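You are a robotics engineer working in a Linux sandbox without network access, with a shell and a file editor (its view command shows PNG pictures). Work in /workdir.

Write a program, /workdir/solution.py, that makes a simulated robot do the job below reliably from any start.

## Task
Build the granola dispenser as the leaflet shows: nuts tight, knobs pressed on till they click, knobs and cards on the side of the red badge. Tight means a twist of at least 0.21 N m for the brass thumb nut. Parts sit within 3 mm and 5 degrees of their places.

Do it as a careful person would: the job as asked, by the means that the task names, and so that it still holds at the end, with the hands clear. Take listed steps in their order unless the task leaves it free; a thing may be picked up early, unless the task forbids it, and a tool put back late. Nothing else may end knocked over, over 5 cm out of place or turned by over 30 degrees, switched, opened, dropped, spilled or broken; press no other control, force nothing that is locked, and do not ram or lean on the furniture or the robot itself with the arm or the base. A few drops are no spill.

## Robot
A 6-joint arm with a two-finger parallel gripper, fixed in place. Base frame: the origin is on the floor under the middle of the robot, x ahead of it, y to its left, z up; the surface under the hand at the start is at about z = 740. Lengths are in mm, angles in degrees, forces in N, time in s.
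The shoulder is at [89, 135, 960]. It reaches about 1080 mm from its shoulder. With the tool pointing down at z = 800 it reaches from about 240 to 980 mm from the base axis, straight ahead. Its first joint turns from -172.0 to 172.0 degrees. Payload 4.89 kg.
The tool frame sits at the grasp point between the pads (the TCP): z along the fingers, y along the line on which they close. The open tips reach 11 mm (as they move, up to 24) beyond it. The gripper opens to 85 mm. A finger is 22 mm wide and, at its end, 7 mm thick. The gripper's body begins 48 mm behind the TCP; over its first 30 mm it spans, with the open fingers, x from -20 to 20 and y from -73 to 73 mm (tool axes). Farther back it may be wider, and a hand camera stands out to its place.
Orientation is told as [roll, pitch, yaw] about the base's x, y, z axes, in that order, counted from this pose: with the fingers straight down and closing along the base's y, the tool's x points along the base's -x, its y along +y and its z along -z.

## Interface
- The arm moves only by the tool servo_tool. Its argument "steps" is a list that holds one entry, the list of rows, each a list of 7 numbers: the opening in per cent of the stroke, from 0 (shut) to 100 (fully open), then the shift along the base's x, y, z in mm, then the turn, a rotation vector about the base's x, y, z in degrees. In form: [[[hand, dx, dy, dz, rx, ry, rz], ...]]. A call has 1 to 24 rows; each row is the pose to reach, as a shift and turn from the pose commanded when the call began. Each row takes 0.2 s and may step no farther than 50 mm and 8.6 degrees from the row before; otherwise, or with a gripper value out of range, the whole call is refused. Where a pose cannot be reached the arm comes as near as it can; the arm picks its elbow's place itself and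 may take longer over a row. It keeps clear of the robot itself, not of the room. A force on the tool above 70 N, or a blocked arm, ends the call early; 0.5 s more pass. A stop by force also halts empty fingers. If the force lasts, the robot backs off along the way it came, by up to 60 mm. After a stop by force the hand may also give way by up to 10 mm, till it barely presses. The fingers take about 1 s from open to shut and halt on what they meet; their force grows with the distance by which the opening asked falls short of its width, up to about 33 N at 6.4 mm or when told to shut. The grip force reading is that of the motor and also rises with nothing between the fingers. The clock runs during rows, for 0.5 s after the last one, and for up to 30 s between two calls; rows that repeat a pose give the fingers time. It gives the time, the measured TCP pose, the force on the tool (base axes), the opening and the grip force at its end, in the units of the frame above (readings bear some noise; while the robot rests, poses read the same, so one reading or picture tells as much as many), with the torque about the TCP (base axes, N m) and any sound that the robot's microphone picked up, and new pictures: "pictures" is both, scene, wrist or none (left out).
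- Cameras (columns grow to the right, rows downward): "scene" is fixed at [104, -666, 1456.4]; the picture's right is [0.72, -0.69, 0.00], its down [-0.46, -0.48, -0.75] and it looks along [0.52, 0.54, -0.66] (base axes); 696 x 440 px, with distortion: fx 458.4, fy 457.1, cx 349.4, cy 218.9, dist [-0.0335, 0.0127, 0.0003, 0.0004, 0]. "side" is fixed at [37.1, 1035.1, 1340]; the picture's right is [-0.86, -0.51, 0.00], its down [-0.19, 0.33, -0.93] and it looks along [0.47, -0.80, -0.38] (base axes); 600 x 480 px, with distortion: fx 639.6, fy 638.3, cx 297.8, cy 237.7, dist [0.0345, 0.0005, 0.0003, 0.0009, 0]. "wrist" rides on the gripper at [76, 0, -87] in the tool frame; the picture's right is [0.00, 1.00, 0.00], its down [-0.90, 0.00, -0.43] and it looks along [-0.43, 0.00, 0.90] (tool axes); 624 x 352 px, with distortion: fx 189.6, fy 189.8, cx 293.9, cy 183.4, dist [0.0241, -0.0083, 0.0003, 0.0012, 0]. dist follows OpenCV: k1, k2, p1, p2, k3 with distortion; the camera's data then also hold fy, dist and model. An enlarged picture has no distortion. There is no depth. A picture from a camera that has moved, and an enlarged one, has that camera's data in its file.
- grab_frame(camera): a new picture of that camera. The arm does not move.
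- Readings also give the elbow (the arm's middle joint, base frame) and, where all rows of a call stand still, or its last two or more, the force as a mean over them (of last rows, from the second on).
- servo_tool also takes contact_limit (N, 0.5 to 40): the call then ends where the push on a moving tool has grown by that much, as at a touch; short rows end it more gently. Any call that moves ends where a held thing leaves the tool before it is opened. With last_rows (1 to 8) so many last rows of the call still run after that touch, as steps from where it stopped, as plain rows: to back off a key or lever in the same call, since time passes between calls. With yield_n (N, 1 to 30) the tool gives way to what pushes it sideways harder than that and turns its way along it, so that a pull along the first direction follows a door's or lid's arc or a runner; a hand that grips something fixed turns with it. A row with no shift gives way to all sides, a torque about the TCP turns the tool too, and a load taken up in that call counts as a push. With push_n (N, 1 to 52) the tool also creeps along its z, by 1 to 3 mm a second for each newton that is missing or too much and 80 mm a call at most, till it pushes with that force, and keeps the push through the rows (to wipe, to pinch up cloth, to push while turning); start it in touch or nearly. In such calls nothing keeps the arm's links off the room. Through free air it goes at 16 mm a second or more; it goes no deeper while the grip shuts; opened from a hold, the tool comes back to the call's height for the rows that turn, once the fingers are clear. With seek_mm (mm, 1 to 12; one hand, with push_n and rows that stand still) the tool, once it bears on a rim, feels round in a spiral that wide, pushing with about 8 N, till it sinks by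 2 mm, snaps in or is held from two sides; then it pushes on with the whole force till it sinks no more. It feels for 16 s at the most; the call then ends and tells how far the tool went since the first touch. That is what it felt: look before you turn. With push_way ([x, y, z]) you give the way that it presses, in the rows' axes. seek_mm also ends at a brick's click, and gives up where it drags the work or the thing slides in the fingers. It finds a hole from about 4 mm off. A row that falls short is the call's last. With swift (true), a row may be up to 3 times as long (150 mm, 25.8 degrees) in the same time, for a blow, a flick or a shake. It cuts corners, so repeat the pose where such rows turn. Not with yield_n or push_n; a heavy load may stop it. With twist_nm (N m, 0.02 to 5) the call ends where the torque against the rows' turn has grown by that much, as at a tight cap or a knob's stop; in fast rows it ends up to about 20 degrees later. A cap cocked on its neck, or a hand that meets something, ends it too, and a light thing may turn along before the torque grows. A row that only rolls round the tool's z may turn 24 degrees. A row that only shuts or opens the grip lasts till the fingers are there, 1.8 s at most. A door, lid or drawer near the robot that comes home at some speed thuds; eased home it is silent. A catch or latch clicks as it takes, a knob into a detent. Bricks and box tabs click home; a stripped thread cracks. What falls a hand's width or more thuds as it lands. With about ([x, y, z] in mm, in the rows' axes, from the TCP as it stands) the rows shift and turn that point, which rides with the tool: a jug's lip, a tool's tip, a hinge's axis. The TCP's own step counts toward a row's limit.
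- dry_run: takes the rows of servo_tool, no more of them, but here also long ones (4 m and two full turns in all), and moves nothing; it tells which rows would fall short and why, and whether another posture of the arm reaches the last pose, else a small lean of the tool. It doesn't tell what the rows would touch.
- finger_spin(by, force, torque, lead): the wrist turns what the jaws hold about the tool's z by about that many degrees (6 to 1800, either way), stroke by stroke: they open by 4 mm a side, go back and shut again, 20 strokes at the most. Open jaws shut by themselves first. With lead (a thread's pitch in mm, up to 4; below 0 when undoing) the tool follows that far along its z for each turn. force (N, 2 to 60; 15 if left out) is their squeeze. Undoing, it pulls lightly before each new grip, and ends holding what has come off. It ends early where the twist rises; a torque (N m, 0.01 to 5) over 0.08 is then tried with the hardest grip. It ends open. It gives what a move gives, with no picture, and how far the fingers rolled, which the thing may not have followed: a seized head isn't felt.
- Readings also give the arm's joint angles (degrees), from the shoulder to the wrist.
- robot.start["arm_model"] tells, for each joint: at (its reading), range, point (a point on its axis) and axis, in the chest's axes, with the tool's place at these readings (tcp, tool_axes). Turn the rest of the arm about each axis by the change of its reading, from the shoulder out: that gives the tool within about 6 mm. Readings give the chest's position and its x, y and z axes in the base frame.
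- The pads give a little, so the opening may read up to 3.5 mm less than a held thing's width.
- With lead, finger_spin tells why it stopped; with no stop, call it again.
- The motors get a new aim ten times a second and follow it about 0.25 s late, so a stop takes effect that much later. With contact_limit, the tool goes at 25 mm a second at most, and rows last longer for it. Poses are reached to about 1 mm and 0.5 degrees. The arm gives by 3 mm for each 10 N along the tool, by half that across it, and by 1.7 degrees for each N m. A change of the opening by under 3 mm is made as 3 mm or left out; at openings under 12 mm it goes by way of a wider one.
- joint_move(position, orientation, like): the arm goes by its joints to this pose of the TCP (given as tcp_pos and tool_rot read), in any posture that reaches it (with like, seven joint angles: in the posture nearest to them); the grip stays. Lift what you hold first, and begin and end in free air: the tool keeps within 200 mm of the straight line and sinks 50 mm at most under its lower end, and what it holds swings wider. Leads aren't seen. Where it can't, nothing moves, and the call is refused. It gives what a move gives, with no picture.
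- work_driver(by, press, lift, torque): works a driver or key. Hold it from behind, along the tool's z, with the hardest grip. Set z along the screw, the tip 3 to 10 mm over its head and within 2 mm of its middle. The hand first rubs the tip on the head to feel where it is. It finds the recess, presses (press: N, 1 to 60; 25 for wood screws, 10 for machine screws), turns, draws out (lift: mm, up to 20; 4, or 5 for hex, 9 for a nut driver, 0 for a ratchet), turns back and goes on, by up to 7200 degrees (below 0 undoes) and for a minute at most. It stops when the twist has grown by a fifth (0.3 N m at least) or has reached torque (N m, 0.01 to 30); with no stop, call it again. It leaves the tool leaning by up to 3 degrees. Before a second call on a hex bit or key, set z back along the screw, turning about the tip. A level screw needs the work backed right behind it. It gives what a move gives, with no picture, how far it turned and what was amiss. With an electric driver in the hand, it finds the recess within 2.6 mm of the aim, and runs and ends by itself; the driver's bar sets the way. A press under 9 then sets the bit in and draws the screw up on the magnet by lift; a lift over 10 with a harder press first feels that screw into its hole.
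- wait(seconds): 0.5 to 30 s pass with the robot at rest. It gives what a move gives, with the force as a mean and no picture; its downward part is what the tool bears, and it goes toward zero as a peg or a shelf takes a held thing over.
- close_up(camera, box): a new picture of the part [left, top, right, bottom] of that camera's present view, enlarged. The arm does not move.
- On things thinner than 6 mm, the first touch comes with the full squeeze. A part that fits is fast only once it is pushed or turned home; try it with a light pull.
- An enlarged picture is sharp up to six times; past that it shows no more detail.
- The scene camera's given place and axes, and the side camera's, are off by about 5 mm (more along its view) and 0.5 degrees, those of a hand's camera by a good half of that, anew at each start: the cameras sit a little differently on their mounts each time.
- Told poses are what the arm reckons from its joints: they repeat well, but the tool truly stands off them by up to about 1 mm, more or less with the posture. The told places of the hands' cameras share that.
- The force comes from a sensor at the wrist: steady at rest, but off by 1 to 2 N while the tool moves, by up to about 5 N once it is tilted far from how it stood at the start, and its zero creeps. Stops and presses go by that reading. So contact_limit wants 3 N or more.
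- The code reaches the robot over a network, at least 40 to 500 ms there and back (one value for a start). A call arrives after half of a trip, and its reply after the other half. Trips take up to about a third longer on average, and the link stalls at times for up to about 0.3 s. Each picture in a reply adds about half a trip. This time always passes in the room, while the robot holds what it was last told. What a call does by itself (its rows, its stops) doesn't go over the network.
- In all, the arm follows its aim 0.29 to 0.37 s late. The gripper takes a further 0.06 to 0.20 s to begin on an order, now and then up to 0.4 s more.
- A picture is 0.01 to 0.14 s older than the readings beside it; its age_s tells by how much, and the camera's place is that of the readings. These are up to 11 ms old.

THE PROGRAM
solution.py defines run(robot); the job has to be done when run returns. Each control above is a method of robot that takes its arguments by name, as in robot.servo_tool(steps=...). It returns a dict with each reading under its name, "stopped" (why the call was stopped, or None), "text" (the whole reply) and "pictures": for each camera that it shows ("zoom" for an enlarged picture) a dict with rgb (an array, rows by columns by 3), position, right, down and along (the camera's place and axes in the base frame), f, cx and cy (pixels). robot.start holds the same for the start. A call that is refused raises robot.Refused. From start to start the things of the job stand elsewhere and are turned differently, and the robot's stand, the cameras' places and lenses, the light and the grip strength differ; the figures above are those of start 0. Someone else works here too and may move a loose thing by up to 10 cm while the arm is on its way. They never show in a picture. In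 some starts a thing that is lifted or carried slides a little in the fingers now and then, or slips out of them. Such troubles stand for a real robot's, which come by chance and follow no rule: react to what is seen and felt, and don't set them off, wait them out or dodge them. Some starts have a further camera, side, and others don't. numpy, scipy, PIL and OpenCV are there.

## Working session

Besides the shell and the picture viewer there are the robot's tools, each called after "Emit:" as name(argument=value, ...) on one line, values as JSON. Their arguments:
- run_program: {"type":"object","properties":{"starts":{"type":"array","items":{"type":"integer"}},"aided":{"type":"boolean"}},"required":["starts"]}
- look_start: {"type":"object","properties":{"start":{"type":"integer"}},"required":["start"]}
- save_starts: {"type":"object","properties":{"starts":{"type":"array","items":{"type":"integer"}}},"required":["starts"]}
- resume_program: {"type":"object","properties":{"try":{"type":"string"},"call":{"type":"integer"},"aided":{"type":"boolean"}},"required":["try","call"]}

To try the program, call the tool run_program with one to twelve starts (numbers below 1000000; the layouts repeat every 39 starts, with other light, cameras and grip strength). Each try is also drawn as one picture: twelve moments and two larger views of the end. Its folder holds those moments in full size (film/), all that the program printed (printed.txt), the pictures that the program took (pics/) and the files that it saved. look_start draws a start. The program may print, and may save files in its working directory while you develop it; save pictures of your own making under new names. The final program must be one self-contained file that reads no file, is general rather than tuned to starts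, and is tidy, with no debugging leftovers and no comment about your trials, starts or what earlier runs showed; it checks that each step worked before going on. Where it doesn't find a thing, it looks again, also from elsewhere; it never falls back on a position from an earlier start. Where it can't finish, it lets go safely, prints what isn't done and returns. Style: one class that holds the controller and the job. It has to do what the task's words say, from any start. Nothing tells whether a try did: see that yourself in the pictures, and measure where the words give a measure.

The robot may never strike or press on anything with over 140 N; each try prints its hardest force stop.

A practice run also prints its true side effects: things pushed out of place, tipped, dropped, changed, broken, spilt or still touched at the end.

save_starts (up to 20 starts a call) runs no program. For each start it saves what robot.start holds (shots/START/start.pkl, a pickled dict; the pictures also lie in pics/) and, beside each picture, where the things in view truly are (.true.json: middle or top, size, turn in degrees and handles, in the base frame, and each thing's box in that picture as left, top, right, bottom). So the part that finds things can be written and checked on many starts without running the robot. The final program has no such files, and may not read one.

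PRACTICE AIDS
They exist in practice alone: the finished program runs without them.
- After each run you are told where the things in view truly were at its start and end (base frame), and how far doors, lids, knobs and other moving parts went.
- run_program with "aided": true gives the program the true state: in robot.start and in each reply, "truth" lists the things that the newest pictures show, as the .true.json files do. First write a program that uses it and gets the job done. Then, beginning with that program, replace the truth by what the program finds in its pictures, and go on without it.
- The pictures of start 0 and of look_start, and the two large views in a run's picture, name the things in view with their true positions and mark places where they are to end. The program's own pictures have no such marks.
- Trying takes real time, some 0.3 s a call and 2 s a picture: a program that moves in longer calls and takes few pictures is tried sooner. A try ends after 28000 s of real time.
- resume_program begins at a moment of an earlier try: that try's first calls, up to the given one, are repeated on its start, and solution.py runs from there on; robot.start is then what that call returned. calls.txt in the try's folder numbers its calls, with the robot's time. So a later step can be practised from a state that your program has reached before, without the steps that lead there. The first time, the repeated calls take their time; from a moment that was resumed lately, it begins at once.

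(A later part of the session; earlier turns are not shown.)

```bash
cd /workdir/dev; cat job.py
```

```text
    # ------------------------------------------------------------ finding the kit

    @property
    def corner(self):
        return np.array([*self.origin, self.table])

    def all(self, name):
        return [thing for thing in self.things if thing.kind == name]

    def sweep(self, aside=0.0):
        """Pictures of the table, row by row, toward where the fixed camera looks or so many degrees aside of that."""
        yaw = self.heading + aside
        rows = [[(x, y, self.table) for y in (range(600, -601, -300), range(-450, 451, 300))[row % 2]]
                for row, x in enumerate(range(340, 1000, 160))]
        return self.scan([(point, 450, yaw) for point in apply(pose(yaw=yaw), sum(rows, []))])

    def map_table(self, views, masks):
        """Lays a plan of cells over the table; returns those that the views show bare."""
        cells = plan_points(np.array([*self.arm.root[:2] - RANGE, self.table]), (int(2 * RANGE / CELL),) * 2)
        bare = seen_bare(views, masks, cells) & (np.linalg.norm(cells - self.arm.root, axis=2) < RANGE)
        top = table_top(bare)
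        j, i, wide, long = cv2.boundingRect(np.uint8(grown(top, 40)))
        self.origin, self.top = cells[i, j, :2], top[i:i + long, j:j + wide]
        return bare[i:i + long, j:j + wide]

    def survey(self, views):
        """Finds the table, the kit's parts, the leaflet and whatever else stands about; returns the parts that it misses."""
        for view in views:
            view.T = view.told @ self.correction
            discount(view, [], self.all('leaflet'))
        masks = bare_masks(views)
        bare = self.map_table(views, masks)
        found = detect(views, {name: count for name, (count, _) in KIT.items()}, self.corner, grown(self.top, 15))
        missing = [name for name, (count, _) in KIT.items() for _ in range(count - sum(t.kind == name for t in found))]
        log('found', [(t.kind, *t.T[:2, 3].round(), round(yaw_of(t.T)), round(t.merit, 2)) for t in found], missing)  # dev
        if 'stand' in missing:
            return missing
        stand = next(thing for thing in found if thing.kind == 'stand')
        found += find_leaflet(bare | ~self.top | covered(found, self.corner, self.top.shape, 4), self.corner, stand.T[:3, 3])
        found += strangers(views, masks, ~(grown(~self.top, 25) | bare | covered(found, self.corner, self.top.shape, 18)), self.corner)
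        found += [thing_of(name, stand.T, doubtful=True) for name in missing]
        self.things = found + [thing_of('card', stand.T, slot=slot, side=side, colour=colour)
                               for slot, side, colour in zip(SLOTS, (-1, 1), (ORANGE, TEAL))]
        self.sort_cards()
        return missing

    def calibrate(self):
        """Learns how the camera truly sits on the hand, and the table's height, by seeing the bridge from all sides."""
        bridge, = self.all('bridge')
        sights = [(0, 0, 380), (0, 30, 270), (0, -25, 270), (90, 0, 270), (170, 0, 270), (0, 0, 250), (-90, 0, 270)]
        views = self.scan([(bridge.T[:3, 3], height, yaw, tilt) for yaw, tilt, height in sights], points_of(bridge))
        if len(views) < 5:
            return False
        T, correction = calibration(bridge.shape, bridge.T, views)
        log('calibration', fmt(T), fmt(correction), np.array([fit(bridge.shape, T, [view], 1.0)[1] for view in views]))  # dev
        if min(fit(bridge.shape, T, [view], 1.0)[1] for view in views) < SURE:
            return False
        self.correction, self.table = correction, T[2, 3]
        return True

    def prepare(self):
        """Surveys the table, roughly to calibrate the camera and then exactly; looks farther aside for what is missing."""
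        views, calibrated = [], False
        for aside in (0, -25, 25, 0):
            views = (views if calibrated else []) + self.sweep(aside)
            calibrated = calibrated or not {'stand', 'bridge'} & {*self.survey(views)} and self.calibrate()
            if calibrated and not self.survey(views):
                break
        if not calibrated:
            raise Impasse('the stand and the bridge are not both to be found')
        self.built['stand', 0], = self.all('stand')

    def locate_stand(self, yaw, reach):
        """Measures the stand by its studs or the nuts on them, each from close above; tells whether they are there."""
        stand, ends = self.built['stand', 0], []
        for side in (-1, 1):
            mark = self.built.get(('nut', side)) or thing_of('stud', stand.T @ pose(side * STUD_X))
            top = apply(stand.T, (side * STUD_X, 0, STUD_TOP))
            if self.measure(mark, self.scan([(top, 140, yaw)], round_about(top, 3 * reach)), reach):
                ends.append(mark.T[:2, 3])
        if len(ends) < 2 or abs(np.linalg.norm(ends[1] - ends[0]) - 2 * STUD_X) > 2:
            return False
        log('   studs apart', np.linalg.norm(ends[1] - ends[0]))  # dev
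        before, stand.T = stand.T, pose(*np.mean(ends, axis=0), self.table, np.degrees(np.arctan2(*(ends[1] - ends[0])[::-1])))
        self.built |= {('stud', side): thing_of('stud', stand.T @ pose(side * STUD_X)) for side in (-1, 1)}
        if max(apart(before @ pose(x), stand.T @ pose(x)) for x in (-STUD_X, STUD_X)) > 1.2:
            log('   stand moved', fmt(inverse(before) @ stand.T))  # dev
            for name, side, on, place in STEPS:
                if (name, side) in self.built:
                    settle_in(self.built[name, side], self.support(on, side).T @ place)
        return True

    def support(self, name, side):
        return self.built.get((name, side)) or self.built[name, 0]

    def sort_cards(self):
        """Keeps the cards that are still in the holder with it."""
        holder, = self.all('holder')
        cards = [card for card in self.all('card') if card.slot is not None]
        holder.shape = holder_shape([card.slot for card in cards])
        for card in cards:
            card.T = holder.T @ card.slot

    # ------------------------------------------------------------ finding what has been moved or has fallen

    def sightings(self, thing, views, centre, radius, levels, hunches=()):
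        """Where the views may show the thing within radius of centre, its lowest point so high above the table."""
        low, high = (np.clip((centre[:2] + side * radius - self.origin) / CELL, 0, self.top.shape).astype(int) for side in (-1, 1))
        corner, known = self.corner + (*CELL * low, levels[0]), [t for t in self.others(thing) if t.shape]
        table = (grown(self.top, 15) & ~covered(self.all('easel'), self.corner, self.top.shape, 0))[low[0]:high[0], low[1]:high[1]]
        if not table.size or len(views) < 2:
            return []
        allowed = np.array([table & (level < 8 or covered(known, corner, table.shape, 30, self.table + level - 12))
                            for level in levels])
        allowed = allowed[:max(1, allowed.any((1, 2)).sum())]
        twins, distinct = [other for other in known if other.kind == thing.kind], []
        for option in lying(thing, [discount(view, known, self.all('leaflet')) for view in views], corner, allowed, self.table, hunches):
            if all(np.linalg.norm(middle_of(thing.shape, option.T) - middle_of(thing.shape, other.T)) > 22 for other in twins + distinct):
                distinct.append(option)
        for o in distinct[:3]: log('   sighting', thing.kind, radius, levels, middle_of(thing.shape, o.T), 'tilt %.0f share %.2f colour %.2f merit %.1f' % (tilt_of(o.T), o.share, o.colour, o.merit))  # dev
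        return distinct

    def guesses(self, thing, views, likely):
        """Where a lost thing may be: in one of these likely poses, near by, on something else, or anywhere."""
        last = thing.T
        yield from (T for T in likely if apart(T, last) < 70)
        for radius, levels in ((280, range(0, 16, LAYER)), (130, range(16, 290, LAYER)), (2000, range(0, 4, LAYER))):
            options = self.sightings(thing, views if radius < 2000 else self.sweep(), last[:3, 3], radius, levels)
            yield from (option.T for option in options[:3] if option.merit > 0.5)

    def confirm(self, thing, guess, least=0.64):
        """Looks closely at a guess from several sides; tells whether the thing is there and notes how it lies."""
        middle, size = middle_of(thing.shape, guess), np.linalg.norm(np.ptp(corners_of(thing.shape), axis=0)) / 2
        level = max(0, int(corners_of(thing.shape, guess)[:, 2].min() - self.table) - 8)
        views = self.scan([(middle, 170 + size, yaw, tilt) for yaw, tilt in ((90, 22), (0, 0), (0, 28), (-90, 22))],
                          round_about(middle, size + 25))
        options = self.sightings(thing, views, middle, 30, range(level, level + 28, LAYER), [guess @ pose(yaw=yaw) for yaw in FOUR])
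        if options: log('   confirm', thing.kind, len(views), fmt(options[0].T), keep=(thing.shape, views[len(views) // 2], options[0].T))  # dev
        best = options and options[0]
        if not best or best.share + best.colour / 4 < least or best.colour < 0.25 or best.merit < 3:
            return False
        thing.T, thing.doubtful = right_way_up(thing.kind, best.T, views, self.table), False
        self.things = [t for t in self.things if t.kind != 'stranger' or apart(t.T, thing.T) > 30]
        if thing.kind == 'card' and in_place(thing, self.all('holder')[0].T @ SLOTS[thing.side > 0]):
            thing.slot = SLOTS[thing.side > 0]
        self.sort_cards()
        return True

    def follow_neighbours(self, thing, views):
        """Finds the loose parts near a lost thing that the views don't show in their places any more."""
        moved = []
        for other in self.others():
            seeing = showing(views, other.T[:3, 3])
            if other.kind in KIT and other.kind != 'stand' and not other.built and len(seeing) > 1 and apart(other.T, thing.T) < 220:
                score = fit_lying(other.shape, other.T, [self.screen(view, other) for view in seeing])[1]
                if score < 0.33: log('   neighbour', other.kind, round(score, 2))  # dev
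                moved += [other] * bool(score < 0.33)
        for other in moved:
            other.doubtful = True
        for other in moved:
            if not any(self.confirm(other, guess) for guess in self.guesses(other, views, [other.T])):
                other.doubtful = False

    def look_for(self, thing):
        """Finds a thing that isn't where it was thought to be, looking again from elsewhere if need be."""
        log('look for', thing.kind, fmt(thing.T))  # dev
        last = np.array([*thing.T[:2, 3], self.table])
        for height, yaw, least in ((380, 0, 0.64), (270, 90, 0.58), (320, -90, 0.54)):
            views = self.scan([(last + (x, y * way, 0), height, yaw) for x, way in ((-140, 1), (0, -1), (140, 1)) for y in (-90, 90)])
            self.follow_neighbours(thing, views)
            if any(self.confirm(thing, guess, least) for guess in self.guesses(thing, views, thing.likely)):
                return
        raise Impasse(f'the {thing.kind} is not to be found')

    # ------------------------------------------------------------ choosing holds

    def comfort(self, hand, exact, rough, width, boxes):
        """A cost for standing at these shifts from a pose, which grows as things come near; infinite if it can't be done."""
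        rooms, joints = [], []
        for rank, step in enumerate([*exact, *rough]):
            T = drawn_in(self.arm, shift(step) @ hand, 60 * (rank >= len(exact)))
            rooms.append(self.room(T, width, boxes))
            if rooms[-1] is None or min(rooms[-1]) < 0:
                return np.inf
            joints.append(posture(self.arm, T).joints)
        return np.maximum(0, (3, 10, 25) - np.min(rooms, axis=0)) @ (2, 1, 1) + max(0, 28 - np.min(joints, 0)[2]) / 3 + abs(joints[0][5]) / 50

    def choose(self, part, holds, goals, out, depth):
        """The best of these holds with the best of its goals, which the part slides into against out; None if none will do."""
        boxes, best, least = self.obstacles(part), None, np.inf
        above = out * (depth + 30)
        for hold in sorted(holds, key=lambda hold: hold.cost):
            cost = hold.cost
            if cost < least - 1 and part is not self.held:
                pick, rough = part.T @ hold.meet, [hold.come * 30, hold.come * 60, hold.come * hold.hover, Z * 12, Z * 12 + hold.come * 30]
                cost += self.comfort(pick, (0 * Z, hold.come * hold.near), rough, hold.way.opening, boxes)
                cost += 30 * sum(np.linalg.norm((pick - T)[:3, 3]) < 10 and abs(pick[:3, 1] @ T[:3, 1]) > 0.9 for T in self.blocked)
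            for goal, more in goals(hold) if cost < least - 1 else ():
                put = goal @ hold.grasp
                total = cost + more + tilt_of(put) / 10
                if total < least - 1:
                    total += self.comfort(put, (0 * Z, out * (depth + 4)), (above, (*above[:2], 70)), hold.way.opening - 2, boxes)
                    if total < least:
                        best, least = Record(**vars(hold), goal=goal, total=total), total
        return best

    def plan_building(self, part, home):
        """A plan to take the part straight to its place; of fallen parts only cards and knobs can have one."""
        if part.kind == 'card' and part.slot is None or part.kind == 'knob' and tilt_of(part.T) > UPRIGHT:
            holds = lying_holds(part)
        else:
            leans = {'nut': (0,), 'knob': (45, 40, 50, 35, 55, 30, 60, -45)}.get(part.kind, LEANS + STEEP_LEANS * part.parked)
            holds = standing_holds(part, leans) if tilt_of(part.T) < UPRIGHT else []
        return self.choose(part, holds, lambda hold: seats(part, home, hold.grasp), home[:3, 2], KINDS[part.kind].depth)

    def roominess(self, part, *shunned):
        """How well each cell of the table suits the part: roomy, in easy reach, away from the stand and these things."""
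        cells, size = plan_points(self.corner, self.top.shape), abs(part_balls(part.kind)[:, :2]).max()
        free = np.pad(self.top & ~covered(self.others(part), self.corner, self.top.shape, 0), 1)
        return (np.minimum(CELL * cv2.distanceTransform(np.uint8(free), cv2.DIST_L2, 3)[1:-1, 1:-1], 60 + 2 * size)
                - np.maximum(0, abs(np.linalg.norm((cells - self.arm.root)[..., :2], axis=2) - 560) - 130) / 3
                - sum(np.maximum(0, 330 - np.linalg.norm(cells - t.T[:3, 3], axis=2)) / 4 for t in (*self.all('stand'), *shunned)))

    def plan_parking(self, part, holds, *shunned):
        """A plan to set the part down on a roomy spot of the table, as nearly upright as may be."""
        cells, places = plan_points(self.corner, self.top.shape), []
        merit = self.roominess(part, *shunned) - np.linalg.norm(cells - part.T[:3, 3], axis=2) / 30
        for _ in range(3):
            places.append(cells.reshape(-1, 3)[merit.argmax()])
            merit[np.linalg.norm(cells - places[-1], axis=2) < 60] = -np.inf
< truncated lines 231-356 >
...rue, False, KINDS[part.kind].shape
            self.set_opening(0)
            self.held = part if self.width > EMPTY else None
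            raise Trouble(f'the {part.kind} slipped {"in" if self.held else "out of"} the fingers')

    # ------------------------------------------------------------ putting down

    def line_up(self, support, place):
        """Brings the held part to 4 mm before its way in; returns its pose when home."""
        part, out = self.held, (support.T @ place)[:3, 2]
        depth, measured = KINDS[part.kind].depth, support.kind in ('stand', 'housing', 'hopper', 'wheel')
        over = shift(out * (depth + 30)) @ support.T @ place @ part.grasp
        aside = shift(unit(over[:3, 0] * (1, 1, 0)) * 45) @ over
        room = self.room(aside, self.width, self.obstacles(), moved_balls(inverse(part.grasp), part_balls(part.kind)))
        self.travel(aside if not measured and room and min(room) > 8 else over)
        view = self.look_at(part, support)
        self.keep_hold(view)
        if not measured:
            self.measure(support, [view])
        back = shift(support.T[:3, 1] * 4 * (part.kind == 'lid'))
        self.line(back @ shift(out * (depth + 30)) @ support.T @ place @ part.grasp, 15)
        self.feel(back @ shift(out * (depth + 4)) @ support.T @ place @ part.grasp)
        self.keep_hold(self.look_at(part))
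        return support.T @ place

    def offset_from(self, home):
        """Where the held part is, in the frame of its pose when home."""
        return (inverse(home) @ self.hand @ inverse(self.held.grasp))[:3, 3]

    def lower(self, home, spread):
        """Feels the held part's way in, following slopes and trying round where it meets a rim; tells whether it is in."""
        part, out = self.held, home[:3, 2]
        depth = KINDS[part.kind].depth
        past = {'card': -0.5, 'knob': 7}.get(part.kind, 2.5)
        enough = {'card': 12, 'knob': 7}.get(part.kind, np.clip(0.3 * depth, 1.3, 3.5))
        clear = depth + 3
        for probe in SLIT_PROBES if part.kind == 'card' else spread * PROBES:
            self.line(home @ shift(probe + Z * clear) @ part.grasp, 3)
            free = self.force
            for _ in range(4):
                self.feel(home @ shift(probe - Z * past) @ part.grasp)
                log('   short', self.offset_from(home), (self.force - free) @ home[:3, :3])  # dev
                if self.offset_from(home)[2] < enough:
                    return True
                push = (self.force - free) @ home[:3, :3] * (1, 1, 0)
                if np.linalg.norm(push) < 1.2:
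                    break
                probe = probe + 0.5 * unit(push)
                self.servo([shift(home[:3, :3] @ unit(push) * 0.5) @ self.aim])
            clear = min(clear, self.offset_from(home)[2] + 3 + 3 * (part.kind == 'knob'))
            self.feel(shift(out * 3) @ self.aim, 10)
        return False

    def bring_home(self, support, place):
        for spread in (1.2, 2.4, 1.6):
            home = self.line_up(support, place)
            if self.lower(home, spread):
                return home
            self.feel(home @ pose(z=KINDS[self.held.kind].depth + 10) @ self.held.grasp, 10)
        raise Trouble(f'the {self.held.kind} does not go in')

    def let_go(self, out=Z):
        part, self.held = self.held, None
        part.T, part.shape = self.hand @ inverse(part.grasp), KINDS[part.kind].shape
        self.set_opening(self.plan.way.opening)
        self.feel(shift(out * 25) @ self.aim, 6)
        self.line(shift(Z * 45) @ self.aim)

    def put_down(self, goal):
        """Sets the held part down on the table in this pose; from a tilted one it topples and has to be found again."""
        part = self.held
        self.travel(shift(Z * 45) @ goal @ part.grasp)
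        self.keep_hold(self.look_at(part))
        self.line(shift(Z * 40) @ goal @ part.grasp)
        self.feel(shift(Z * -6) @ goal @ part.grasp, 3)
        part.doubtful, part.likely = part.doubtful or tilt_of(goal) > UPRIGHT or part.kind in ('card', 'hopper'), ()
        self.let_go(Z if tilt_of(goal) < UPRIGHT else self.hand[:3, 2])
        if not part.doubtful:
            part.T = pose(*part.T[:2, 3], self.table, yaw_of(part.T))

    def drag(self, part, start, step):
        """Draws the part over the table under the finger tips; it then has to be found again."""
        log('DRAG', part.kind, fmt(start), step)  # dev
        self.travel(shift(Z * 40) @ start, 0)
        push = max(1, 4 + self.force[2])
        self.feel(shift(Z * -10) @ start, 3)
        shares = np.clip(np.arange(-5, 19) / 18, 0, 1)
        self.servo([shift(step * share) @ self.aim for share in shares], push_n=push, push_way=[0, 0, -1])
        self.aim = self.hand.copy()
        log('   dragged', fmt(self.hand), self.force)  # dev
        part.T, part.doubtful, part.parked, part.likely = shift((self.hand - start)[:3, 3] * (1, 1, 0)) @ part.T, True, False, ()
        self.feel(shift(Z * 45) @ self.aim, 12)

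    def seat(self, support, place):
        """Lowers the held part into its place, nudges it toward the bay's axis so that plays don't add up, and lets go."""
        name, home, stand = self.held.kind, self.bring_home(support, place), self.built['stand', 0].T
        if name in ('housing', 'seal', 'hopper', 'lid'):
            x, y = (inverse(stand) @ home)[:2, 3]
            nudge = np.clip(0.7 * np.array([np.sign(x) * BAY_X - x, -y, 0]), -1.5, 1.5)
            log('   nudge', nudge)  # dev
            self.feel(shift(stand[:3, :3] @ nudge) @ self.aim, 3)
        self.let_go()
        if name == 'seal':
            self.press_down(home)

    def press_down(self, home):
        """Presses the seal home, with the finger tips on the two walls that its soft grip may have left standing high."""
        tips = max((home @ pose(z=10, yaw=yaw) @ hand_on(self.plan.way, 0) for yaw in (90, -90)),
                   key=lambda hand: hand[:3, 0] @ pose(yaw=self.heading)[:3, 0])
        self.travel(shift(Z * 15) @ tips, 44)
        self.feel(shift(Z * -8) @ tips, 14)
        log('   pressed', (self.hand - tips)[:3, 3], self.force)  # dev
        self.line(shift(Z * 60) @ tips)

    def screw_on(self, support, place):
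        """Sets the held nut on its stud and turns it tight."""
        nut, home, turned = self.held, self.bring_home(support, place), 0
        self.held = None
        for by, torque in TIGHTENING:
            turned += self.spin(by=by, torque=torque, lead=PITCH)
            tight = 'torque' in (self.reply['stopped'] or '')
            if tight:
                break
            self.feel(home @ pose(z=-min(NUT_TRAVEL, PITCH * turned / 360)) @ self.plan.grasp, 10)
        if tight and turned > 1500:
            self.line(shift(Z * 70) @ self.aim)
            return
        if tight:
            self.spin(by=-(turned + 300), lead=-PITCH)
            self.set_opening(self.plan.way.opening)
        nut.T, nut.doubtful = home, True
        self.line(shift(Z * 70) @ self.aim)
        raise Trouble('the nut did not run down its thread')

    def spin(self, **how):
        """Turns what is between the fingers; returns how far they rolled."""
        reply = self.note(self.robot.finger_spin(force=20, **how))
        log('   spin', self.hand[:3, 3], reply['fingers rolled'], reply['stopped'], reply['moment'])  # dev
        self.aim, self.opening = self.hand.copy(), max(self.width, 36)
        return reply['fingers rolled']

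    def press_on(self, support, place):
        """Presses the held knob on its spindle till it clicks, and draws the wheel back to the middle of its play."""
        home = self.bring_home(support, place)
        for limit in (4, 6, 8, 10, None):
            if 'snap' in self.reply['text']:
                break
            if limit is None:
                self.feel(home @ pose(z=KNOB_DEPTH + 10) @ self.held.grasp, 15)
                raise Trouble('the knob did not click')
            self.feel(home @ pose(z=-7) @ self.held.grasp, limit)
            log('   short', self.offset_from(home), self.force)  # dev
        self.feel(shift(home[:3, 2] * WHEEL_PLAY / 2) @ self.aim, 5)
        self.shaken = True
        log('   back', self.offset_from(home), self.force)  # dev
        self.let_go(self.hand[:3, 2])

    def locate(self, support, plan):
        """Measures a support that is hard to see past a held part, while the hand is still empty."""
        yaw = yaw_of(plan.goal @ plan.grasp)
        if support.kind == 'stand':
            if not self.locate_stand(yaw, 4):
                support.doubtful = True
                raise Trouble('the stand is not where it was')
        elif support.kind in ('housing', 'hopper'):
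            top = apply(support.T, Z * support.boxes[0][3])
            views = self.scan([(top, 150, yaw + more) for more in (-60, 60, 0)], points_of(support))
            self.measure(support, views, 2.5, least=FAINT)
        elif support.kind == 'wheel':
            self.travel(plan.goal @ pose(z=KNOB_DEPTH + 4) @ plan.grasp, plan.way.opening)
            self.measure(support, [self.look_at(support)], 2.5, (0, 2))
            self.line(shift(Z * 40) @ self.aim @ pose(z=25))

    def fit_in(self, part, plan, support, place):
        """Takes the part as planned, builds it in at that place on its support and makes sure that it is there."""
        spot, fasten = inverse(support.T) @ plan.goal, {'nut': self.screw_on, 'knob': self.press_on}.get(part.kind)
        self.locate(support, plan)
        self.take(part, plan)
        (fasten or self.seat)(support, spot)
        settle_in(part, support.T @ place)
        seen = fasten or self.measure(part, [self.look_at(part)])
        if not seen or part.kind == 'catcher' and not in_place(part, support.T @ place):
            part.shape, part.built, part.doubtful = KINDS[part.kind].shape, False, True
            raise Trouble(f'the {part.kind} is not seen in its place')

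    # ------------------------------------------------------------ the job

    def tidy_up(self):
        """Puts down what is still in the hand after some trouble, finds what is missing and sees to the stand's place."""
        if self.held:
            self.keep_hold(self.look_at(self.held))
            plan = self.plan_parking(self.held, [Record(way=self.plan.way, grasp=self.held.grasp, cost=0)])
            if plan is None:
                raise Trouble(f'no room to put the {self.held.kind} down')
            self.put_down(plan.goal)
        for thing in self.things:
            if thing.doubtful:
                self.look_for(thing)
        if self.shaken and ('bridge', 0) in self.built:
            self.locate_stand(self.heading, 14)
        self.shaken = False

    def plan_without(self, part, home, things):
        """A plan to build the part in or else to stand it up in the open, as it would be with these things gone."""
        kept, self.things = self.things, [t for t in self.things if not any(t is gone for gone in things)]
        ready = part.parked and abs(tilt_of(part.T) - 90 * (part.kind == 'knob')) < UPRIGHT
        plan = self.plan_building(part, home) or (None if ready else self.plan_parking(part, lying_holds(part)))
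        self.things = kept
        return plan

    def make_way(self, part, home):
        """Stands the part up where there is room to take it, or moves a loose part out of the way, or drags it out."""
        loose = [t for t in self.others(part) if t.kind in KIT and KINDS[t.kind].pinches and not t.built]
        loose.sort(key=lambda thing: min(apart(thing.T, part.T), apart(thing.T, home)))
        thing, plan = part, self.plan_without(part, home, [])
        if plan is None:
            needed = loose[:5] if self.plan_without(part, home, loose[:5]) else []
            for spare in needed[::-1]:
                fewer = [t for t in needed if t is not spare]
                needed = fewer if self.plan_without(part, home, fewer) else needed
            thing, plan = next(((t, plan) for t in needed for plan in [self.plan_parking(t, lying_holds(t), part, t)] if plan), (part, None))
        if plan:
            thing.parked = True
            self.take(thing, plan)
            return self.put_down(plan.goal)
        plan = self.plan_dragging(part)
        if plan is None:
            raise Impasse(f'the {part.kind} is out of reach')
        return self.drag(part, *plan)

    def step(self, name, side, on, place):
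        """Does one step of the leaflet, or what is needed before it can be done."""
        support, stand = self.support(on, side), self.built['stand', 0]
        home = support.T @ place
        parts = sorted((part for part in self.all(name) if not part.built and part.side != -side or not side),
                       key=lambda part: -side * (inverse(stand.T) @ part.T)[0, 3])
        parts = [part for part in parts if part.likely or tilt_of(part.T) > UPRIGHT] or parts
        part = parts[0]
        if name in ('nut', 'knob') or not in_place(part, home):
            part, plan = next(((part, plan) for part in parts for plan in [self.plan_building(part, home)] if plan), (part, None))
            if plan is None:
                return self.make_way(part, home)
            self.fit_in(part, plan, support, place)
        else:
            settle_in(part, home)
        self.built[name, side] = part

    def build(self):
        """Goes through the leaflet, trying each step again after trouble."""
        for name, side, on, place in STEPS:
            if (name, side) not in self.built: checkpoint(self, name, side)  # dev
            for _ in range(ATTEMPTS):
                if (name, side) not in self.built:
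                    try:
                        self.tidy_up()
                        self.step(name, side, on, place)
                    except Trouble as trouble:
                        log('TROUBLE', trouble); checkpoint(self, 'tr', CALLS[0], 0)  # dev
                        print(f'While fitting the {name}: {trouble}.')
                        self.shaken = True
            if (name, side) not in self.built:
                raise Impasse(f'the {name} could not be fitted')

    def withdraw(self):
        """Lets go of anything still held, after setting it on what is below, and takes the hand away."""
        if self.held:
            while not self.feel(shift(Z * -40) @ self.aim) and self.aim[2, 3] > self.table:
                continue
            self.let_go()
        self.travel(pose(*self.arm.root[:2], self.table, self.heading) @ pose(450, 0, 480))

    def run(self):
        for stage in (lambda: (self.prepare(), self.build()), self.withdraw):
            try:
                stage()
            except (Trouble, Impasse, self.robot.Refused) as trouble:
                print(f'Stopped: {trouble}.')
        undone = [f'{SIDES[side]}{name}' for name, side, _, _ in STEPS if (name, side) not in self.built]
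        print('Not done: ' + ', '.join(undone) + '.' if undone else 'The dispenser is built.')
```

```bash
cd /workdir/dev; sed -n 231,357p job.py
```

```text
        boxes = self.obstacles(part)

        def goals(hold):
            return ((T, cost) for T, cost in parkings(part, places, hold) if gaps(moved_balls(T, part_balls(part.kind)), boxes).min() > 8)
        return self.choose(part, holds, goals, Z, 0)

    def plan_dragging(self, part):
        """Where to put the shut finger tips on a part that can't be taken, and how to draw it to a better spot."""
        boxes, merit, points = self.obstacles(part), self.roominess(part), apply(part.T, surface_of(part.kind))
        balls, middle = np.pad(points[::1 + len(points) // 300], ((0, 0), (0, 1))), middle_of(part.shape, part.T)
        near = middle + 8 * unit(self.arm.root - middle)
        top = min(points[points[:, 2] > points[:, 2].max() - 2], key=lambda point: np.linalg.norm(point - near))
        hands = [hand for hand in touches(self.arm, top) if self.comfort(hand, (0 * Z,), (Z * 40,), 0, boxes) < np.inf]
        least, best, most = min(gaps(balls, boxes).min() - 1.5, 6), None, 20

        def merit_at(point):
            return merit[tuple(np.clip((point[:2] - self.origin) / CELL, 0, np.array(merit.shape) - 1).astype(int))]

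        for way in (pose(yaw=yaw)[:3, 0] for yaw in range(0, 360, 20)):
            steps = list(itertools.takewhile(lambda step: gaps(moved_balls(shift(step), balls), boxes).min() > least,
                                             np.arange(15, 121, 15)[:, None] * way))
            for count, hand in itertools.product(range(len(steps), 1, -2), hands):
                start, gain = shift(-4 * way) @ hand, merit_at(middle + steps[count - 1]) - merit_at(middle) + 15 * hand[2, 2]
                if gain > most:
                    gain -= self.comfort(start, [0 * Z] + steps[:count], (Z * 40, steps[count - 1] + Z * 40), 0, boxes) / 3
                    best, most = ((start, steps[count - 1]), gain) if gain > most else (best, most)
        return best

    # ------------------------------------------------------------ picking up

    def sighted(self, thing, afar):
        """Corrects the thing's place from a new picture; tells whether it is there and faces as was thought."""
        view = self.look_at(thing)
        if not self.measure(thing, [view], 7 if afar else 2.5):
            return False
        self.sort_cards()
        if afar and thing.kind == 'hopper' and tilt_of(thing.T) < UPRIGHT:
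            before, thing.T = thing.T, facing('hopper', thing.T, [view])[0]
            return abs(wrap(yaw_of(thing.T) - yaw_of(before))) < 45
        return True

    def take(self, part, plan):
        """Takes the part up as planned."""
        log('TAKE', part.kind, fmt(part.T), 'lean %.0f -> %.0f' % (tilt_of(part.T @ plan.grasp), tilt_of(plan.goal @ plan.grasp)), 'to tilt %.0f' % tilt_of(plan.goal), plan.goal[:2, 3], 'cost %.1f' % plan.total, 'PARK' * part.parked, 'width', plan.way.width, 't', self.reply['t'])  # dev
        self.plan, mark = plan, part if part.slot is None else self.all('holder')[0]

        def off(distance):
            return shift(plan.come * distance) @ part.T @ plan.meet

        self.travel(off(plan.hover), plan.way.opening)
        if self.sighted(mark, afar=True):
            self.line(off(plan.hover))
            if not self.feel(off(plan.near), 5) and self.sighted(mark, afar=False):
                self.line(off(plan.near))
                if not self.feel(off(0), 5) and self.grip(part, plan.way):
                    self.feel(shift(Z * (KINDS[part.kind].depth * (part.kind == 'card') + 12)) @ self.aim, 15)
                    self.line(shift(plan.come * 30) @ self.aim, 12)
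                    return
            self.blocked.append(off(0))
            self.set_opening(plan.way.opening)
            self.line(shift(plan.come * (plan.hover - (self.aim - off(0))[:3, 3] @ plan.come)) @ self.aim)
        mark.doubtful, mark.parked, mark.likely = True, False, ()
        raise Trouble(f'the {part.kind} could not be picked up')

    def grip(self, part, way):
        """Shuts the fingers on the part and notes how it sits in them; tells whether they have it."""
        card, squeezed = part.kind == 'card', part.kind == 'seal' and way.width > 20
        if card and way.width > 20 and self.feel(shift(Z * -4) @ self.aim, 3):
            self.line(shift(Z * 0.9) @ self.aim)
        self.set_opening(way.width - 7 if squeezed else 0)
        log('   grip', self.width, self.reply['finger_force'], self.force)  # dev
        if not -3.6 < self.width - way.width + 6 * squeezed < 1.6 or self.width < EMPTY:
            return False
        if squeezed:
            part.shape = placed(part.shape, way.T @ np.diag([1, self.width / way.width, 1, 1]) @ inverse(way.T))
        turned = self.plan.meet @ inverse(self.plan.grasp)
        part.T = part.T @ turned
        view = self.look_at(part)
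        free = (1,) if part.slot is not None else (1, 5) if part.kind == 'catcher' else None
        self.measure(part, [view], 2.5 + abs(yaw_of(turned)) / 8, free)
        part.likely, part.slot = [self.plan.goal] * (part.kind != 'knob') + [part.T] * card, None
        part.grasp, part.width, self.held = inverse(part.T) @ view.hand, self.width, part
        log('   grasp off plan', fmt(inverse(self.plan.grasp) @ part.grasp))  # dev
        part.look, part.clarity = self.seen_in_hand(view, inverse(part.grasp))
        if tilt_of(view.hand) > 20 and part.clarity > 0.7 and part.kind in ('chute', 'housing', 'seal', 'lid'):
            part.grasp = inverse(part.look)         # a slanting view depends too much on the table's height
        self.sort_cards()
        return True

    def seen_in_hand(self, view, guess, reach=1.5, free=(0, 1, 2, 4, 5)):
        """The held part's pose in the hand's frame as this view shows it, and how well it shows it."""
        free = [way for way in free if way or self.held.kind != 'wheel']      # too little of it shows to tell its distance
        pads = pose(z=8 - tip_reach(self.width)) @ turn(Y * np.degrees(np.arctan2(guess[0, 2], guess[2, 2])))
        form = placed(self.held.shape, inverse(pads) @ guess)
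        view.blockers = apply(view.hand, view.fingers)
        moved, score = fit(form, view.hand @ pads, [view], reach, free, 1.5 * reach)
        seen = inverse(view.hand) @ moved @ inverse(pads) @ guess
        log('   in hand', fmt(inverse(view.hand @ pads) @ moved), round(score, 2), keep=(self.held.shape, view, view.hand @ seen))  # dev
        return seen, score

    def follow_slide(self, view):
        """Notes where the held part has slid to if that suits the view clearly better; returns how well it is seen."""
        part = self.held
        fixed = (1,) if part.kind == 'lid' else (1, 5)      # the pads fix these ways; a lid can turn on its round handle
        seen, score = part.look, self.seen_in_hand(view, part.look, free=fixed)[1]
        for free in (None, (0, 2, 4), (0, 2, 5)):
            if not free or score < max(SURE, part.clarity - 0.08):
                other, better = self.seen_in_hand(view, self.seen_in_hand(view, part.look, 9, free)[0] if free else part.look)
                across = np.linalg.norm((inverse(part.look) @ other @ part.grasp)[:2, 3] - part.grasp[:2, 3])
                if better > score + 0.04 + 0.05 * np.sqrt(across):
                    seen, score = other, better
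        if score >= SURE - 0.1:
            part.grasp, part.look = part.grasp @ part.look @ inverse(seen), seen
        return score

    def keep_hold(self, view):
        """Makes sure that the held part is still in the fingers, and follows it if it has slid there."""
        part = self.held
        if part.doubtful and self.width > EMPTY:
            return
        there = abs(self.width - part.width) < 1.5
        if there and not (part.kind == 'card' and part.width < 20):
            there = self.follow_slide(view) >= SURE + 0.1 or part.kind != 'seal'
        part.T = view.hand @ inverse(part.grasp)
        if not there:
            part.doubtful, part.parked, part.shape = True, False, KINDS[part.kind].shape
            self.set_opening(0)
```

```bash
cd /workdir/dev; cat ctl.py; cat dbg.py; cat load.py
```

```text
from find import *


TABLE = 740.0                   # the table's height until it has been measured
RANGE = 1200.0                  # the table is mapped so far from the robot
SKY = 110.0                     # all that is loose is lower than this
SURE = 0.52                     # the share of its edges that a thing has to show
FAINT = 0.38                    # the same for a pale or clear thing
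FAINTEST = 0.31                 # the same for a fallen thing
EMPTY = 1.0                     # shut fingers with nothing between them read less than this
PROBES = np.array([0 * X] + [pose(yaw=yaw)[:3, 0] for yaw in range(0, 360, 60)])
SIDESTEPS = [pose(yaw=yaw)[:3, 0] * size for size in (15, 35, 70) for yaw in range(0, 360, 45)]
SLIT_PROBES = [Y * y for y in (0, 0.8, -0.8, 1.6, -1.6, 2.4, -2.4)]
# Turns and the twists to stop at: all are above the 0.21 N m needed, the later ones within reach of a weak grip.
TIGHTENING = (240, 0.3), (1000, 0.3), (1000, 0.3), (300, 0.28), (300, 0.26), (500, 0.25), (1000, 0.24), (1000, 0.24)
ATTEMPTS = 12
SIDES = {-1: 'left ', 0: '', 1: 'right '}
LEANS = (0, 15, -15, 25, -25, 35, -35)
STEEP_LEANS = (45, -45, 55, -55)    # less exact, and so only for a part that has been brought nearer already


class Trouble(Exception):
    """A step did not work out."""


class Impasse(Exception):
    """The job can't go on."""


class DispenserBuilder:
    """Drives the arm and builds the granola dispenser."""

    def __init__(self, robot):
        self.robot = robot
        self.arm = arm_of(robot.start['arm_model'], np.array(robot.start['chest position']))
        self.note(robot.start)
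        self.aim = self.hand.copy()
        self.opening = self.width
        self.lens = view_of(robot.start['pictures']['wrist'])
        self.mount = inverse(self.hand) @ self.lens.told
        self.correction = np.eye(4)
        self.table = TABLE
        scene = view_of(robot.start['pictures']['scene'])
        self.heading = np.degrees(np.arctan2(*landing(scene, scene.T[None, :3, 2], TABLE)[0, ::-1]))
        self.things = [thing_of('stranger', pose(z=TABLE, yaw=self.heading), boxes=[(600, 1200, 0, 290, 860, 0)])]
        self.held = self.origin = self.top = self.plan = None
        self.built, self.blocked, self.shaken = {}, [], False

    # ------------------------------------------------------------ moving

    def note(self, reply):
        self.hand = shift(reply['tcp_pos'])
        self.hand[:3, :3] = Rotation.from_euler('xyz', reply['tool_rot'], degrees=True).as_matrix()
        self.width, self.force = reply['width'], np.array(reply['ft_force'])
        self.reply = reply
        return reply

    def servo(self, poses, **options):
        """Sends the hand through these poses; returns why it stopped early, or None."""
        while poses:
            rows = []
            for T in poses[:24]:
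                rotvec = rotvec_of(T @ inverse(self.aim))
                if np.linalg.norm(rotvec) > 165:
                    break
                rows.append([self.opening / 0.85, *(T[:3, 3] - self.aim[:3, 3]), *rotvec])
            rows = np.round(rows, 3)
            rows[:, 0] = np.clip(rows[:, 0], 0, 100)
            reply = self.note(self.robot.servo_tool(steps=[rows.tolist()], pictures='none', **options))
            if reply['stopped']:
                log('   stop', 'touch' if 'as was asked' in reply['stopped'] else reply['stopped'], self.force, *heard(reply))  # dev
                self.aim = self.hand.copy()
                if self.held and 'left the tool' in reply['stopped']:
                    self.note(self.robot.wait(seconds=0.5))
                    self.keep_hold(self.look_at(self.held))
                return reply['stopped']
            if heard(reply): log('   heard', heard(reply))  # dev
            self.aim, poses = poses[len(rows) - 1], poses[len(rows):]
        return None

    def ends(self, goal):
        a, b = coordinates(self.aim), coordinates(goal)
        b[5] = a[5] + wrap(b[5] - a[5])
        return a, b

    def glide(self, poses):
        """A move through free air; the aim learns from where the hand comes to rest."""
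        stopped = self.servo(poses + poses[-1:])
        if stopped:
            raise Trouble('the arm was stopped: ' + stopped)
        a, b = self.ends(self.hand)
        self.aim = pose_at(a + (b - a) * (1 if abs(b - a).max() > 2.5 else 0.25))

    def line(self, goal, step=30.0):
        self.glide([pose_at(c) for c in eased(*self.ends(drawn_in(self.arm, goal)), step)])

    def feel(self, goal, limit=4.0):
        """Creeps toward goal; tells whether something stopped the hand on the way."""
        for _ in range(3):
            a, b = self.ends(goal)
            count = int(np.clip(max(np.linalg.norm(b[:3] - a[:3]), np.linalg.norm(b[3:] - a[3:])) / 2, 1, 24))
            stopped = self.servo([pose_at(c) for c in np.linspace(a, b, count + 1)[1:]], contact_limit=limit)
            if stopped and "row's line" in stopped:
                way = b[:3] - a[:3]
                self.aim = pose_at(a + (b - a) * ((self.hand[:3, 3] - a[:3]) @ way) / max(way @ way, 1))
            if stopped or np.linalg.norm((self.hand - goal)[:3, 3]) < 5 + 0.3 * limit:
                return bool(stopped)
            log('   fell short', fmt(inverse(goal) @ self.hand), self.reply['text'][-400:])  # dev
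            self.aim = self.hand.copy()
        return True

    def set_opening(self, width):
        self.opening = width
        if self.servo([self.aim]):
            self.servo([self.aim] * 5)

    # ------------------------------------------------------------ finding clear ways

    def others(self, *but):
        """The things whose places are known, but for these."""
        return [t for t in self.things if not t.doubtful and not any(t is other for other in but)]

    def obstacles(self, *but):
        return boxes_of(self.others(self.held, *but))

    def room(self, hand, width, boxes, load=None, floor=0.0):
        """Least gaps of the pads, the hand with its load and the arm to the boxes and the table; None if out of reach."""
        arm = posture(self.arm, hand)
        if arm is None:
            return None
        balls = np.vstack([moved_balls(hand, hand_balls(width))] + ([] if load is None else [moved_balls(hand, load)]) + [arm.balls])
        gap = np.minimum(gaps(balls, boxes), balls[:, 2] - balls[:, 3] - self.table - floor)
        return gap[:24].min(), gap[24:-len(arm.balls)].min(), gap[-len(arm.balls):].min()

    def route(self, start, goal, width, load=None, sidesteps=SIDESTEPS):
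        """Corners of a clear way from start to goal: aside if need be, up, across above all that is loose, and down."""
        boxes = self.obstacles()
        a, b = coordinates(start), coordinates(goal)
        ends = [self.room(T, width, boxes, load) for T in (start, goal)]
        if ends[1] is None:
            return None
        need = [min(end) - 1 if end else -np.inf for end in ends]
        arms = [posture(self.arm, T) for T in (start, goal)]
        expected = wrap(b[5] - a[5]) if arms[0] is None else (arms[1].joints - arms[0].joints) @ (1, 0, 0, 0, 0, -1)
        b[5] = a[5] + expected + wrap(b[5] - a[5] - expected)

        def clear(p, q, least, floor=0.0):
            count = 2 + int(np.linalg.norm(q[:3] - p[:3]) / 15 + (np.linalg.norm(q[3:5] - p[3:5]) + abs(q[5] - p[5])) / 8)
            rooms = (self.room(pose_at(c), width, boxes, load, floor) for c in np.linspace(q, p, count)[:-1])
            return least == -np.inf or all(room is not None and min(room) >= least for room in rooms)

        def raised(c, height):
            top = drawn_in(self.arm, shift(Z * max(height - c[2], 0)) @ pose_at(c), 250)
            return np.r_[top[:3, 3], c[3:]]

        for least in (20, 8):
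            for height in np.arange(min(a[2], b[2]), self.table + 560, 20):
                over_a, over_b = raised(a, height), raised(b, height)
                middle = raised((over_a + over_b) / 2, height)
                for way in ([over_a, over_b], [over_a, middle, over_b]):
                    if all(clear(p, q, least, SKY - 10) and clear(p, p, least, SKY - 10) for p, q in zip(way, way[1:])) \
                            and clear(a, over_a, min(need[0], 4)) and clear(over_b, b, min(need[1], 4)):
                        return [a] + way + [b]
        for step in sidesteps:
            aside = a + np.r_[step, 0, 0, 0]
            if clear(a, aside, min(need[0], 4)) and clear(aside, raised(aside, a[2] + 150), 4):
                rest = self.route(pose_at(aside), goal, width, load, ())
                return rest and [a] + rest
        return None

    def travel(self, goal, opening=None):
        """Takes the hand, and what it holds, to goal by a clear way."""
        width = self.width if opening is None else max(opening, self.width)
        load = self.held and moved_balls(inverse(self.held.grasp), part_balls(self.held.kind))
        goal = drawn_in(self.arm, goal)
        corners = self.route(self.aim, goal, width, load)
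        if corners is None:
            raise Trouble('no clear way for the arm')
        legs = [[pose_at(c) for c in eased(p, q, 30 if self.held else 42)] for p, q in zip(corners, corners[1:]) if abs(q - p).max() > 1e-6]
        if opening is not None and opening != self.opening:
            if self.aim[2, 3] < self.table + 280 and len(legs) > 1:
                self.glide(legs.pop(0))
            self.opening = opening
        self.glide(sum(legs, []) or [goal])

    # ------------------------------------------------------------ looking

    def look(self, points=None):
        """A picture from the hand's camera, enlarged to these points or to the part that the fingers leave free."""
        size = np.array(self.lens.size)
        if points is None:
            middle, half = np.array([self.lens.c[0], size[1] / 4 + 10]), size / 4
        else:
            self.lens.T = self.hand @ self.mount @ self.correction
            pixels = np.clip(project(self.lens, points), 0, size)
            half = size / 2 * np.clip(((np.ptp(pixels, axis=0) + 16) / size).max(), 1 / 6, 1)
            middle = np.clip((pixels.min(0) + pixels.max(0)) / 2, half, size - half)
        box = [int(v) for v in np.r_[middle - half, middle + half]]
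        view = view_of(self.robot.close_up(camera='wrist', box=box)['pictures']['zoom'])
        view.hand, view.fingers = view.T @ inverse(self.mount), hand_faces(self.width)
        view.hand[:3, 3] = self.hand[:3, 3]
        view.told = view.hand @ self.mount
        view.T = view.told @ self.correction
        view.blockers = apply(view.hand, view.fingers)
        if self.held:
            self.held.T = view.hand @ inverse(self.held.grasp)
        return view

    def look_at(self, *things):
        if self.held:
            self.held.T = self.hand @ inverse(self.held.grasp)
        return self.look(np.vstack([points_of(thing) for thing in things]))

    def screen(self, view, thing):
        """Tells the view what may hide this thing."""
        near = [t for t in self.others(thing) if t.shape and apart(t.T, thing.T) < 170 and (t.kind, thing.kind) != ('stand', 'stud')]
        view.blockers = np.concatenate([apply(view.hand, view.fingers)] + [apply(t.T, t.shape.faces) for t in near])
        return view

    def measure(self, thing, views, reach=3.0, free=None, least=SURE):
        """Corrects the place of a thing from these views; tells whether they show it there."""
        views, fallen = [self.screen(view, thing) for view in views], tilt_of(thing.T) > UPRIGHT and not thing.built
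        turns = fallen or KINDS[thing.kind].period and not (thing.kind == 'wheel' and thing.built)
        T, score = (fit_lying if fallen else fit)(thing.shape, thing.T, views, reach, free or (FLAT if turns else (0, 1)))
        log('   measure', thing.kind, 'moved', fmt(inverse(thing.T) @ T), round(score, 2), keep=views and (thing.shape, views[-1], T))  # dev
        seen = score >= (FAINTEST if fallen else FAINT if thing.kind == 'hopper' else least)
        if seen:
            thing.T = T
        return seen

    def vantage(self, point, height, yaw=0.0, tilt=0.0):
        """A pose from which the camera sees the point from that height, as nearly from above as the arm allows."""
        inward = np.cross(unit((point - self.arm.root) * (1, 1, 0)), Z)
        boxes = self.obstacles()
        for rise, slant in itertools.product((0, 60, 130), range(0, 50, 4)):
            hand = (shift(point) @ turn(inward * slant) @ pose(yaw=yaw) @ turn(Y * tilt)
                    @ pose(z=(height + rise) / np.cos(np.radians(slant))) @ turn(Y * 5) @ shift(-self.mount[:3, 3]))
            room = self.room(hand, self.width, boxes, floor=SKY - 10)
            if room and min(room) > 20 and posture(self.arm, hand).joints[2] > 25:
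                return hand
        return None

    def scan(self, sights, points=None):
        """Pictures from all of these vantages (point, height, yaw, tilt) that the arm can get to."""
        views = []
        for sight in sights:
            hand = self.vantage(*sight)
            if hand is not None and self.route(self.aim, hand, self.width) is not None:
                self.travel(hand, 0)
                views.append(self.look(points))
        return views
import pickle, os, traceback
np.set_printoptions(precision=2,suppress=True,linewidth=170)
SAVE=[]; CALLS=[0]; LOG=[]
def fmt(T): return '%s r%s'%(T[:3,3],rotvec_of(T))
def heard(r): return [l for l in r['text'].split('\n') if l.startswith('heard')]
def log(*a,keep=None):
    tag=''
    if keep:
        v=Record(**{k:x for k,x in vars(keep[1]).items() if k!='tone'}); v.blockers=np.float32(v.blockers); SAVE.append((keep[0],v,keep[2])); tag=' #%d'%(len(SAVE)-1)
    line='%4d '%CALLS[0]+' '.join(str(x) for x in a).replace('np.float64','')+tag
    LOG.append(line); open('log.txt','a').write(line+'\n')
def checkpoint(j,name,side,say=1):
    d={k:v for k,v in vars(j).items() if k not in('robot','prepare')}; d['reply']={k:v for k,v in j.reply.items() if k!='pictures'}
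    pickle.dump((CALLS[0],d),open('ck_%s%d.pkl'%(name,side),'wb')); say and log('checkpoint',name,side)
class Counting:
    def __init__(s,r): s.r=r; s.start=r.start; s.Refused=r.Refused
    def __getattr__(s,n):
        f=getattr(s.r,n)
        def g(**k):
            CALLS[0]+=1; r=f(**k)
            if 'tcp_pos' in r: open('trace.txt','a').write('%d %s %s %s -> %s %s F%s M%s w%.1f %s %s\n'%(CALLS[0],n,{a:b for a,b in k.items() if a not in('steps','pictures')},('%dx'%len(k['steps'][0])+str(np.array(k['steps'][0][-1]))) if 'steps' in k else '',r['tcp_pos'],r['tool_rot'],r['ft_force'],r['moment'],r['width'],(r['stopped'] or '')[:200],heard(r)))
            return r
        return g
def run(robot):
    robot=Counting(robot); j=None
    try:
        if os.path.exists('/workdir/dev/RESUME'):
            CALLS[0],d=pickle.load(open('/workdir/runs/'+open('/workdir/dev/RESUME').read().strip(),'rb'))
            j=DispenserBuilder.__new__(DispenserBuilder); vars(j).update(d); j.robot=robot
            for t in j.things+list(j.built.values()):
                old=vars(t); vars(t).update(vars(thing_of(t.kind,t.T))|old)
                if old.get('home'): t.built=True
                if t.kind in KIT and not t.built and t.kind!='holder' or t.kind in('card','lid'): t.shape=KINDS[t.kind].shape
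            for t,side,c in zip(j.all('card'),(-1,1),(ORANGE,TEAL)): t.side,t.colour=side,c
            for k,v in dict(blocked=[],shaken=False,heading=0,origin=np.array([250,-900])).items(): vars(j).setdefault(k,v)
            if os.path.exists('/workdir/dev/EXP.py'): exec(open('/workdir/dev/EXP.py').read(),globals()|dict(j=j))
            else: j.prepare=lambda:0; j.run()
        else:
            j=DispenserBuilder(robot)
            if os.path.exists('/workdir/dev/EXP.py'): exec(open('/workdir/dev/EXP.py').read(),globals()|dict(j=j))
            else: j.run()
    except Exception: log(traceback.format_exc()); print(traceback.format_exc().strip().split('\n')[-1][:200])
    finally:
        pickle.dump(SAVE,open('save.pkl','wb'))
if os.path.exists('/workdir/dev/DROP'):
    import random
    _travel,_glide=DispenserBuilder.travel,DispenserBuilder.glide
    DROP=eval(open('/workdir/dev/DROP').read())
    def travel(s,goal,opening=None):
        p=s.held; s.dropping=False
        if p and not getattr(p,'tested',0):
            p.tested=1; random.seed(int(abs(p.T[:3,3].sum()*1000))+DROP.get('seed',0)); s.dropping=random.random()<DROP.get(p.kind,0)
        _travel(s,goal,opening)
    def glide(s,poses):
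        if not getattr(s,'dropping',0): return _glide(s,poses)
        s.dropping=False; k=random.randint(min(2,len(poses)-1),len(poses)-1); rows=[]
        poses=(poses+poses[-1:]*3)[:k+3]
        if len(poses)>24: s.servo(poses[:-24]); poses=poses[-24:]
        for i,T in enumerate(poses): rows.append([min(100,s.plan.way.opening/0.85) if i>=len(poses)-3 else s.opening/0.85,*(T[:3,3]-s.aim[:3,3]),*rotvec_of(T@inverse(s.aim))])
        s.note(s.robot.servo_tool(steps=[np.round(rows,3).tolist()],pictures='none')); s.aim=s.hand.copy(); s.opening=s.plan.way.opening
        log('DROPPED',s.held.kind,(s.hand@inverse(s.held.grasp))[:3,3]); s.note(s.robot.wait(seconds=0.5)); s.keep_hold(s.look_at(s.held))
    DispenserBuilder.travel,DispenserBuilder.glide=travel,glide
import sys,time; sys.path.insert(0,'/workdir')
import solution
from solution import *
def load(p):
    _,d=pickle.load(open('/workdir/runs/'+p,'rb')); j=DispenserBuilder.__new__(DispenserBuilder); vars(j).update(dict(shaken=False,heading=0,origin=np.array([250,-900]))|d); return j
import json,glob,re
def pics(run,j,lo,hi,corr=False):
    out=[]
    for f in sorted(glob.glob('/workdir/runs/%s/pics/*_zoom.json'%run),key=lambda f:int(os.path.basename(f).split('_')[0])):
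        n=int(os.path.basename(f).split('_')[0])
        if lo<=n<=hi:
            p=json.load(open(f)); p['rgb']=cv2.imread(f[:-4]+'png')[...,::-1].copy()
            v=view_of(p); v.hand,v.fingers=v.T@inverse(j.mount),hand_faces(0); v.told=v.hand@j.mount; v.T=v.told@(j.correction if corr else np.eye(4)); v.blockers=apply(v.hand,v.fingers); v.n=n; out.append(v)
    return out
```

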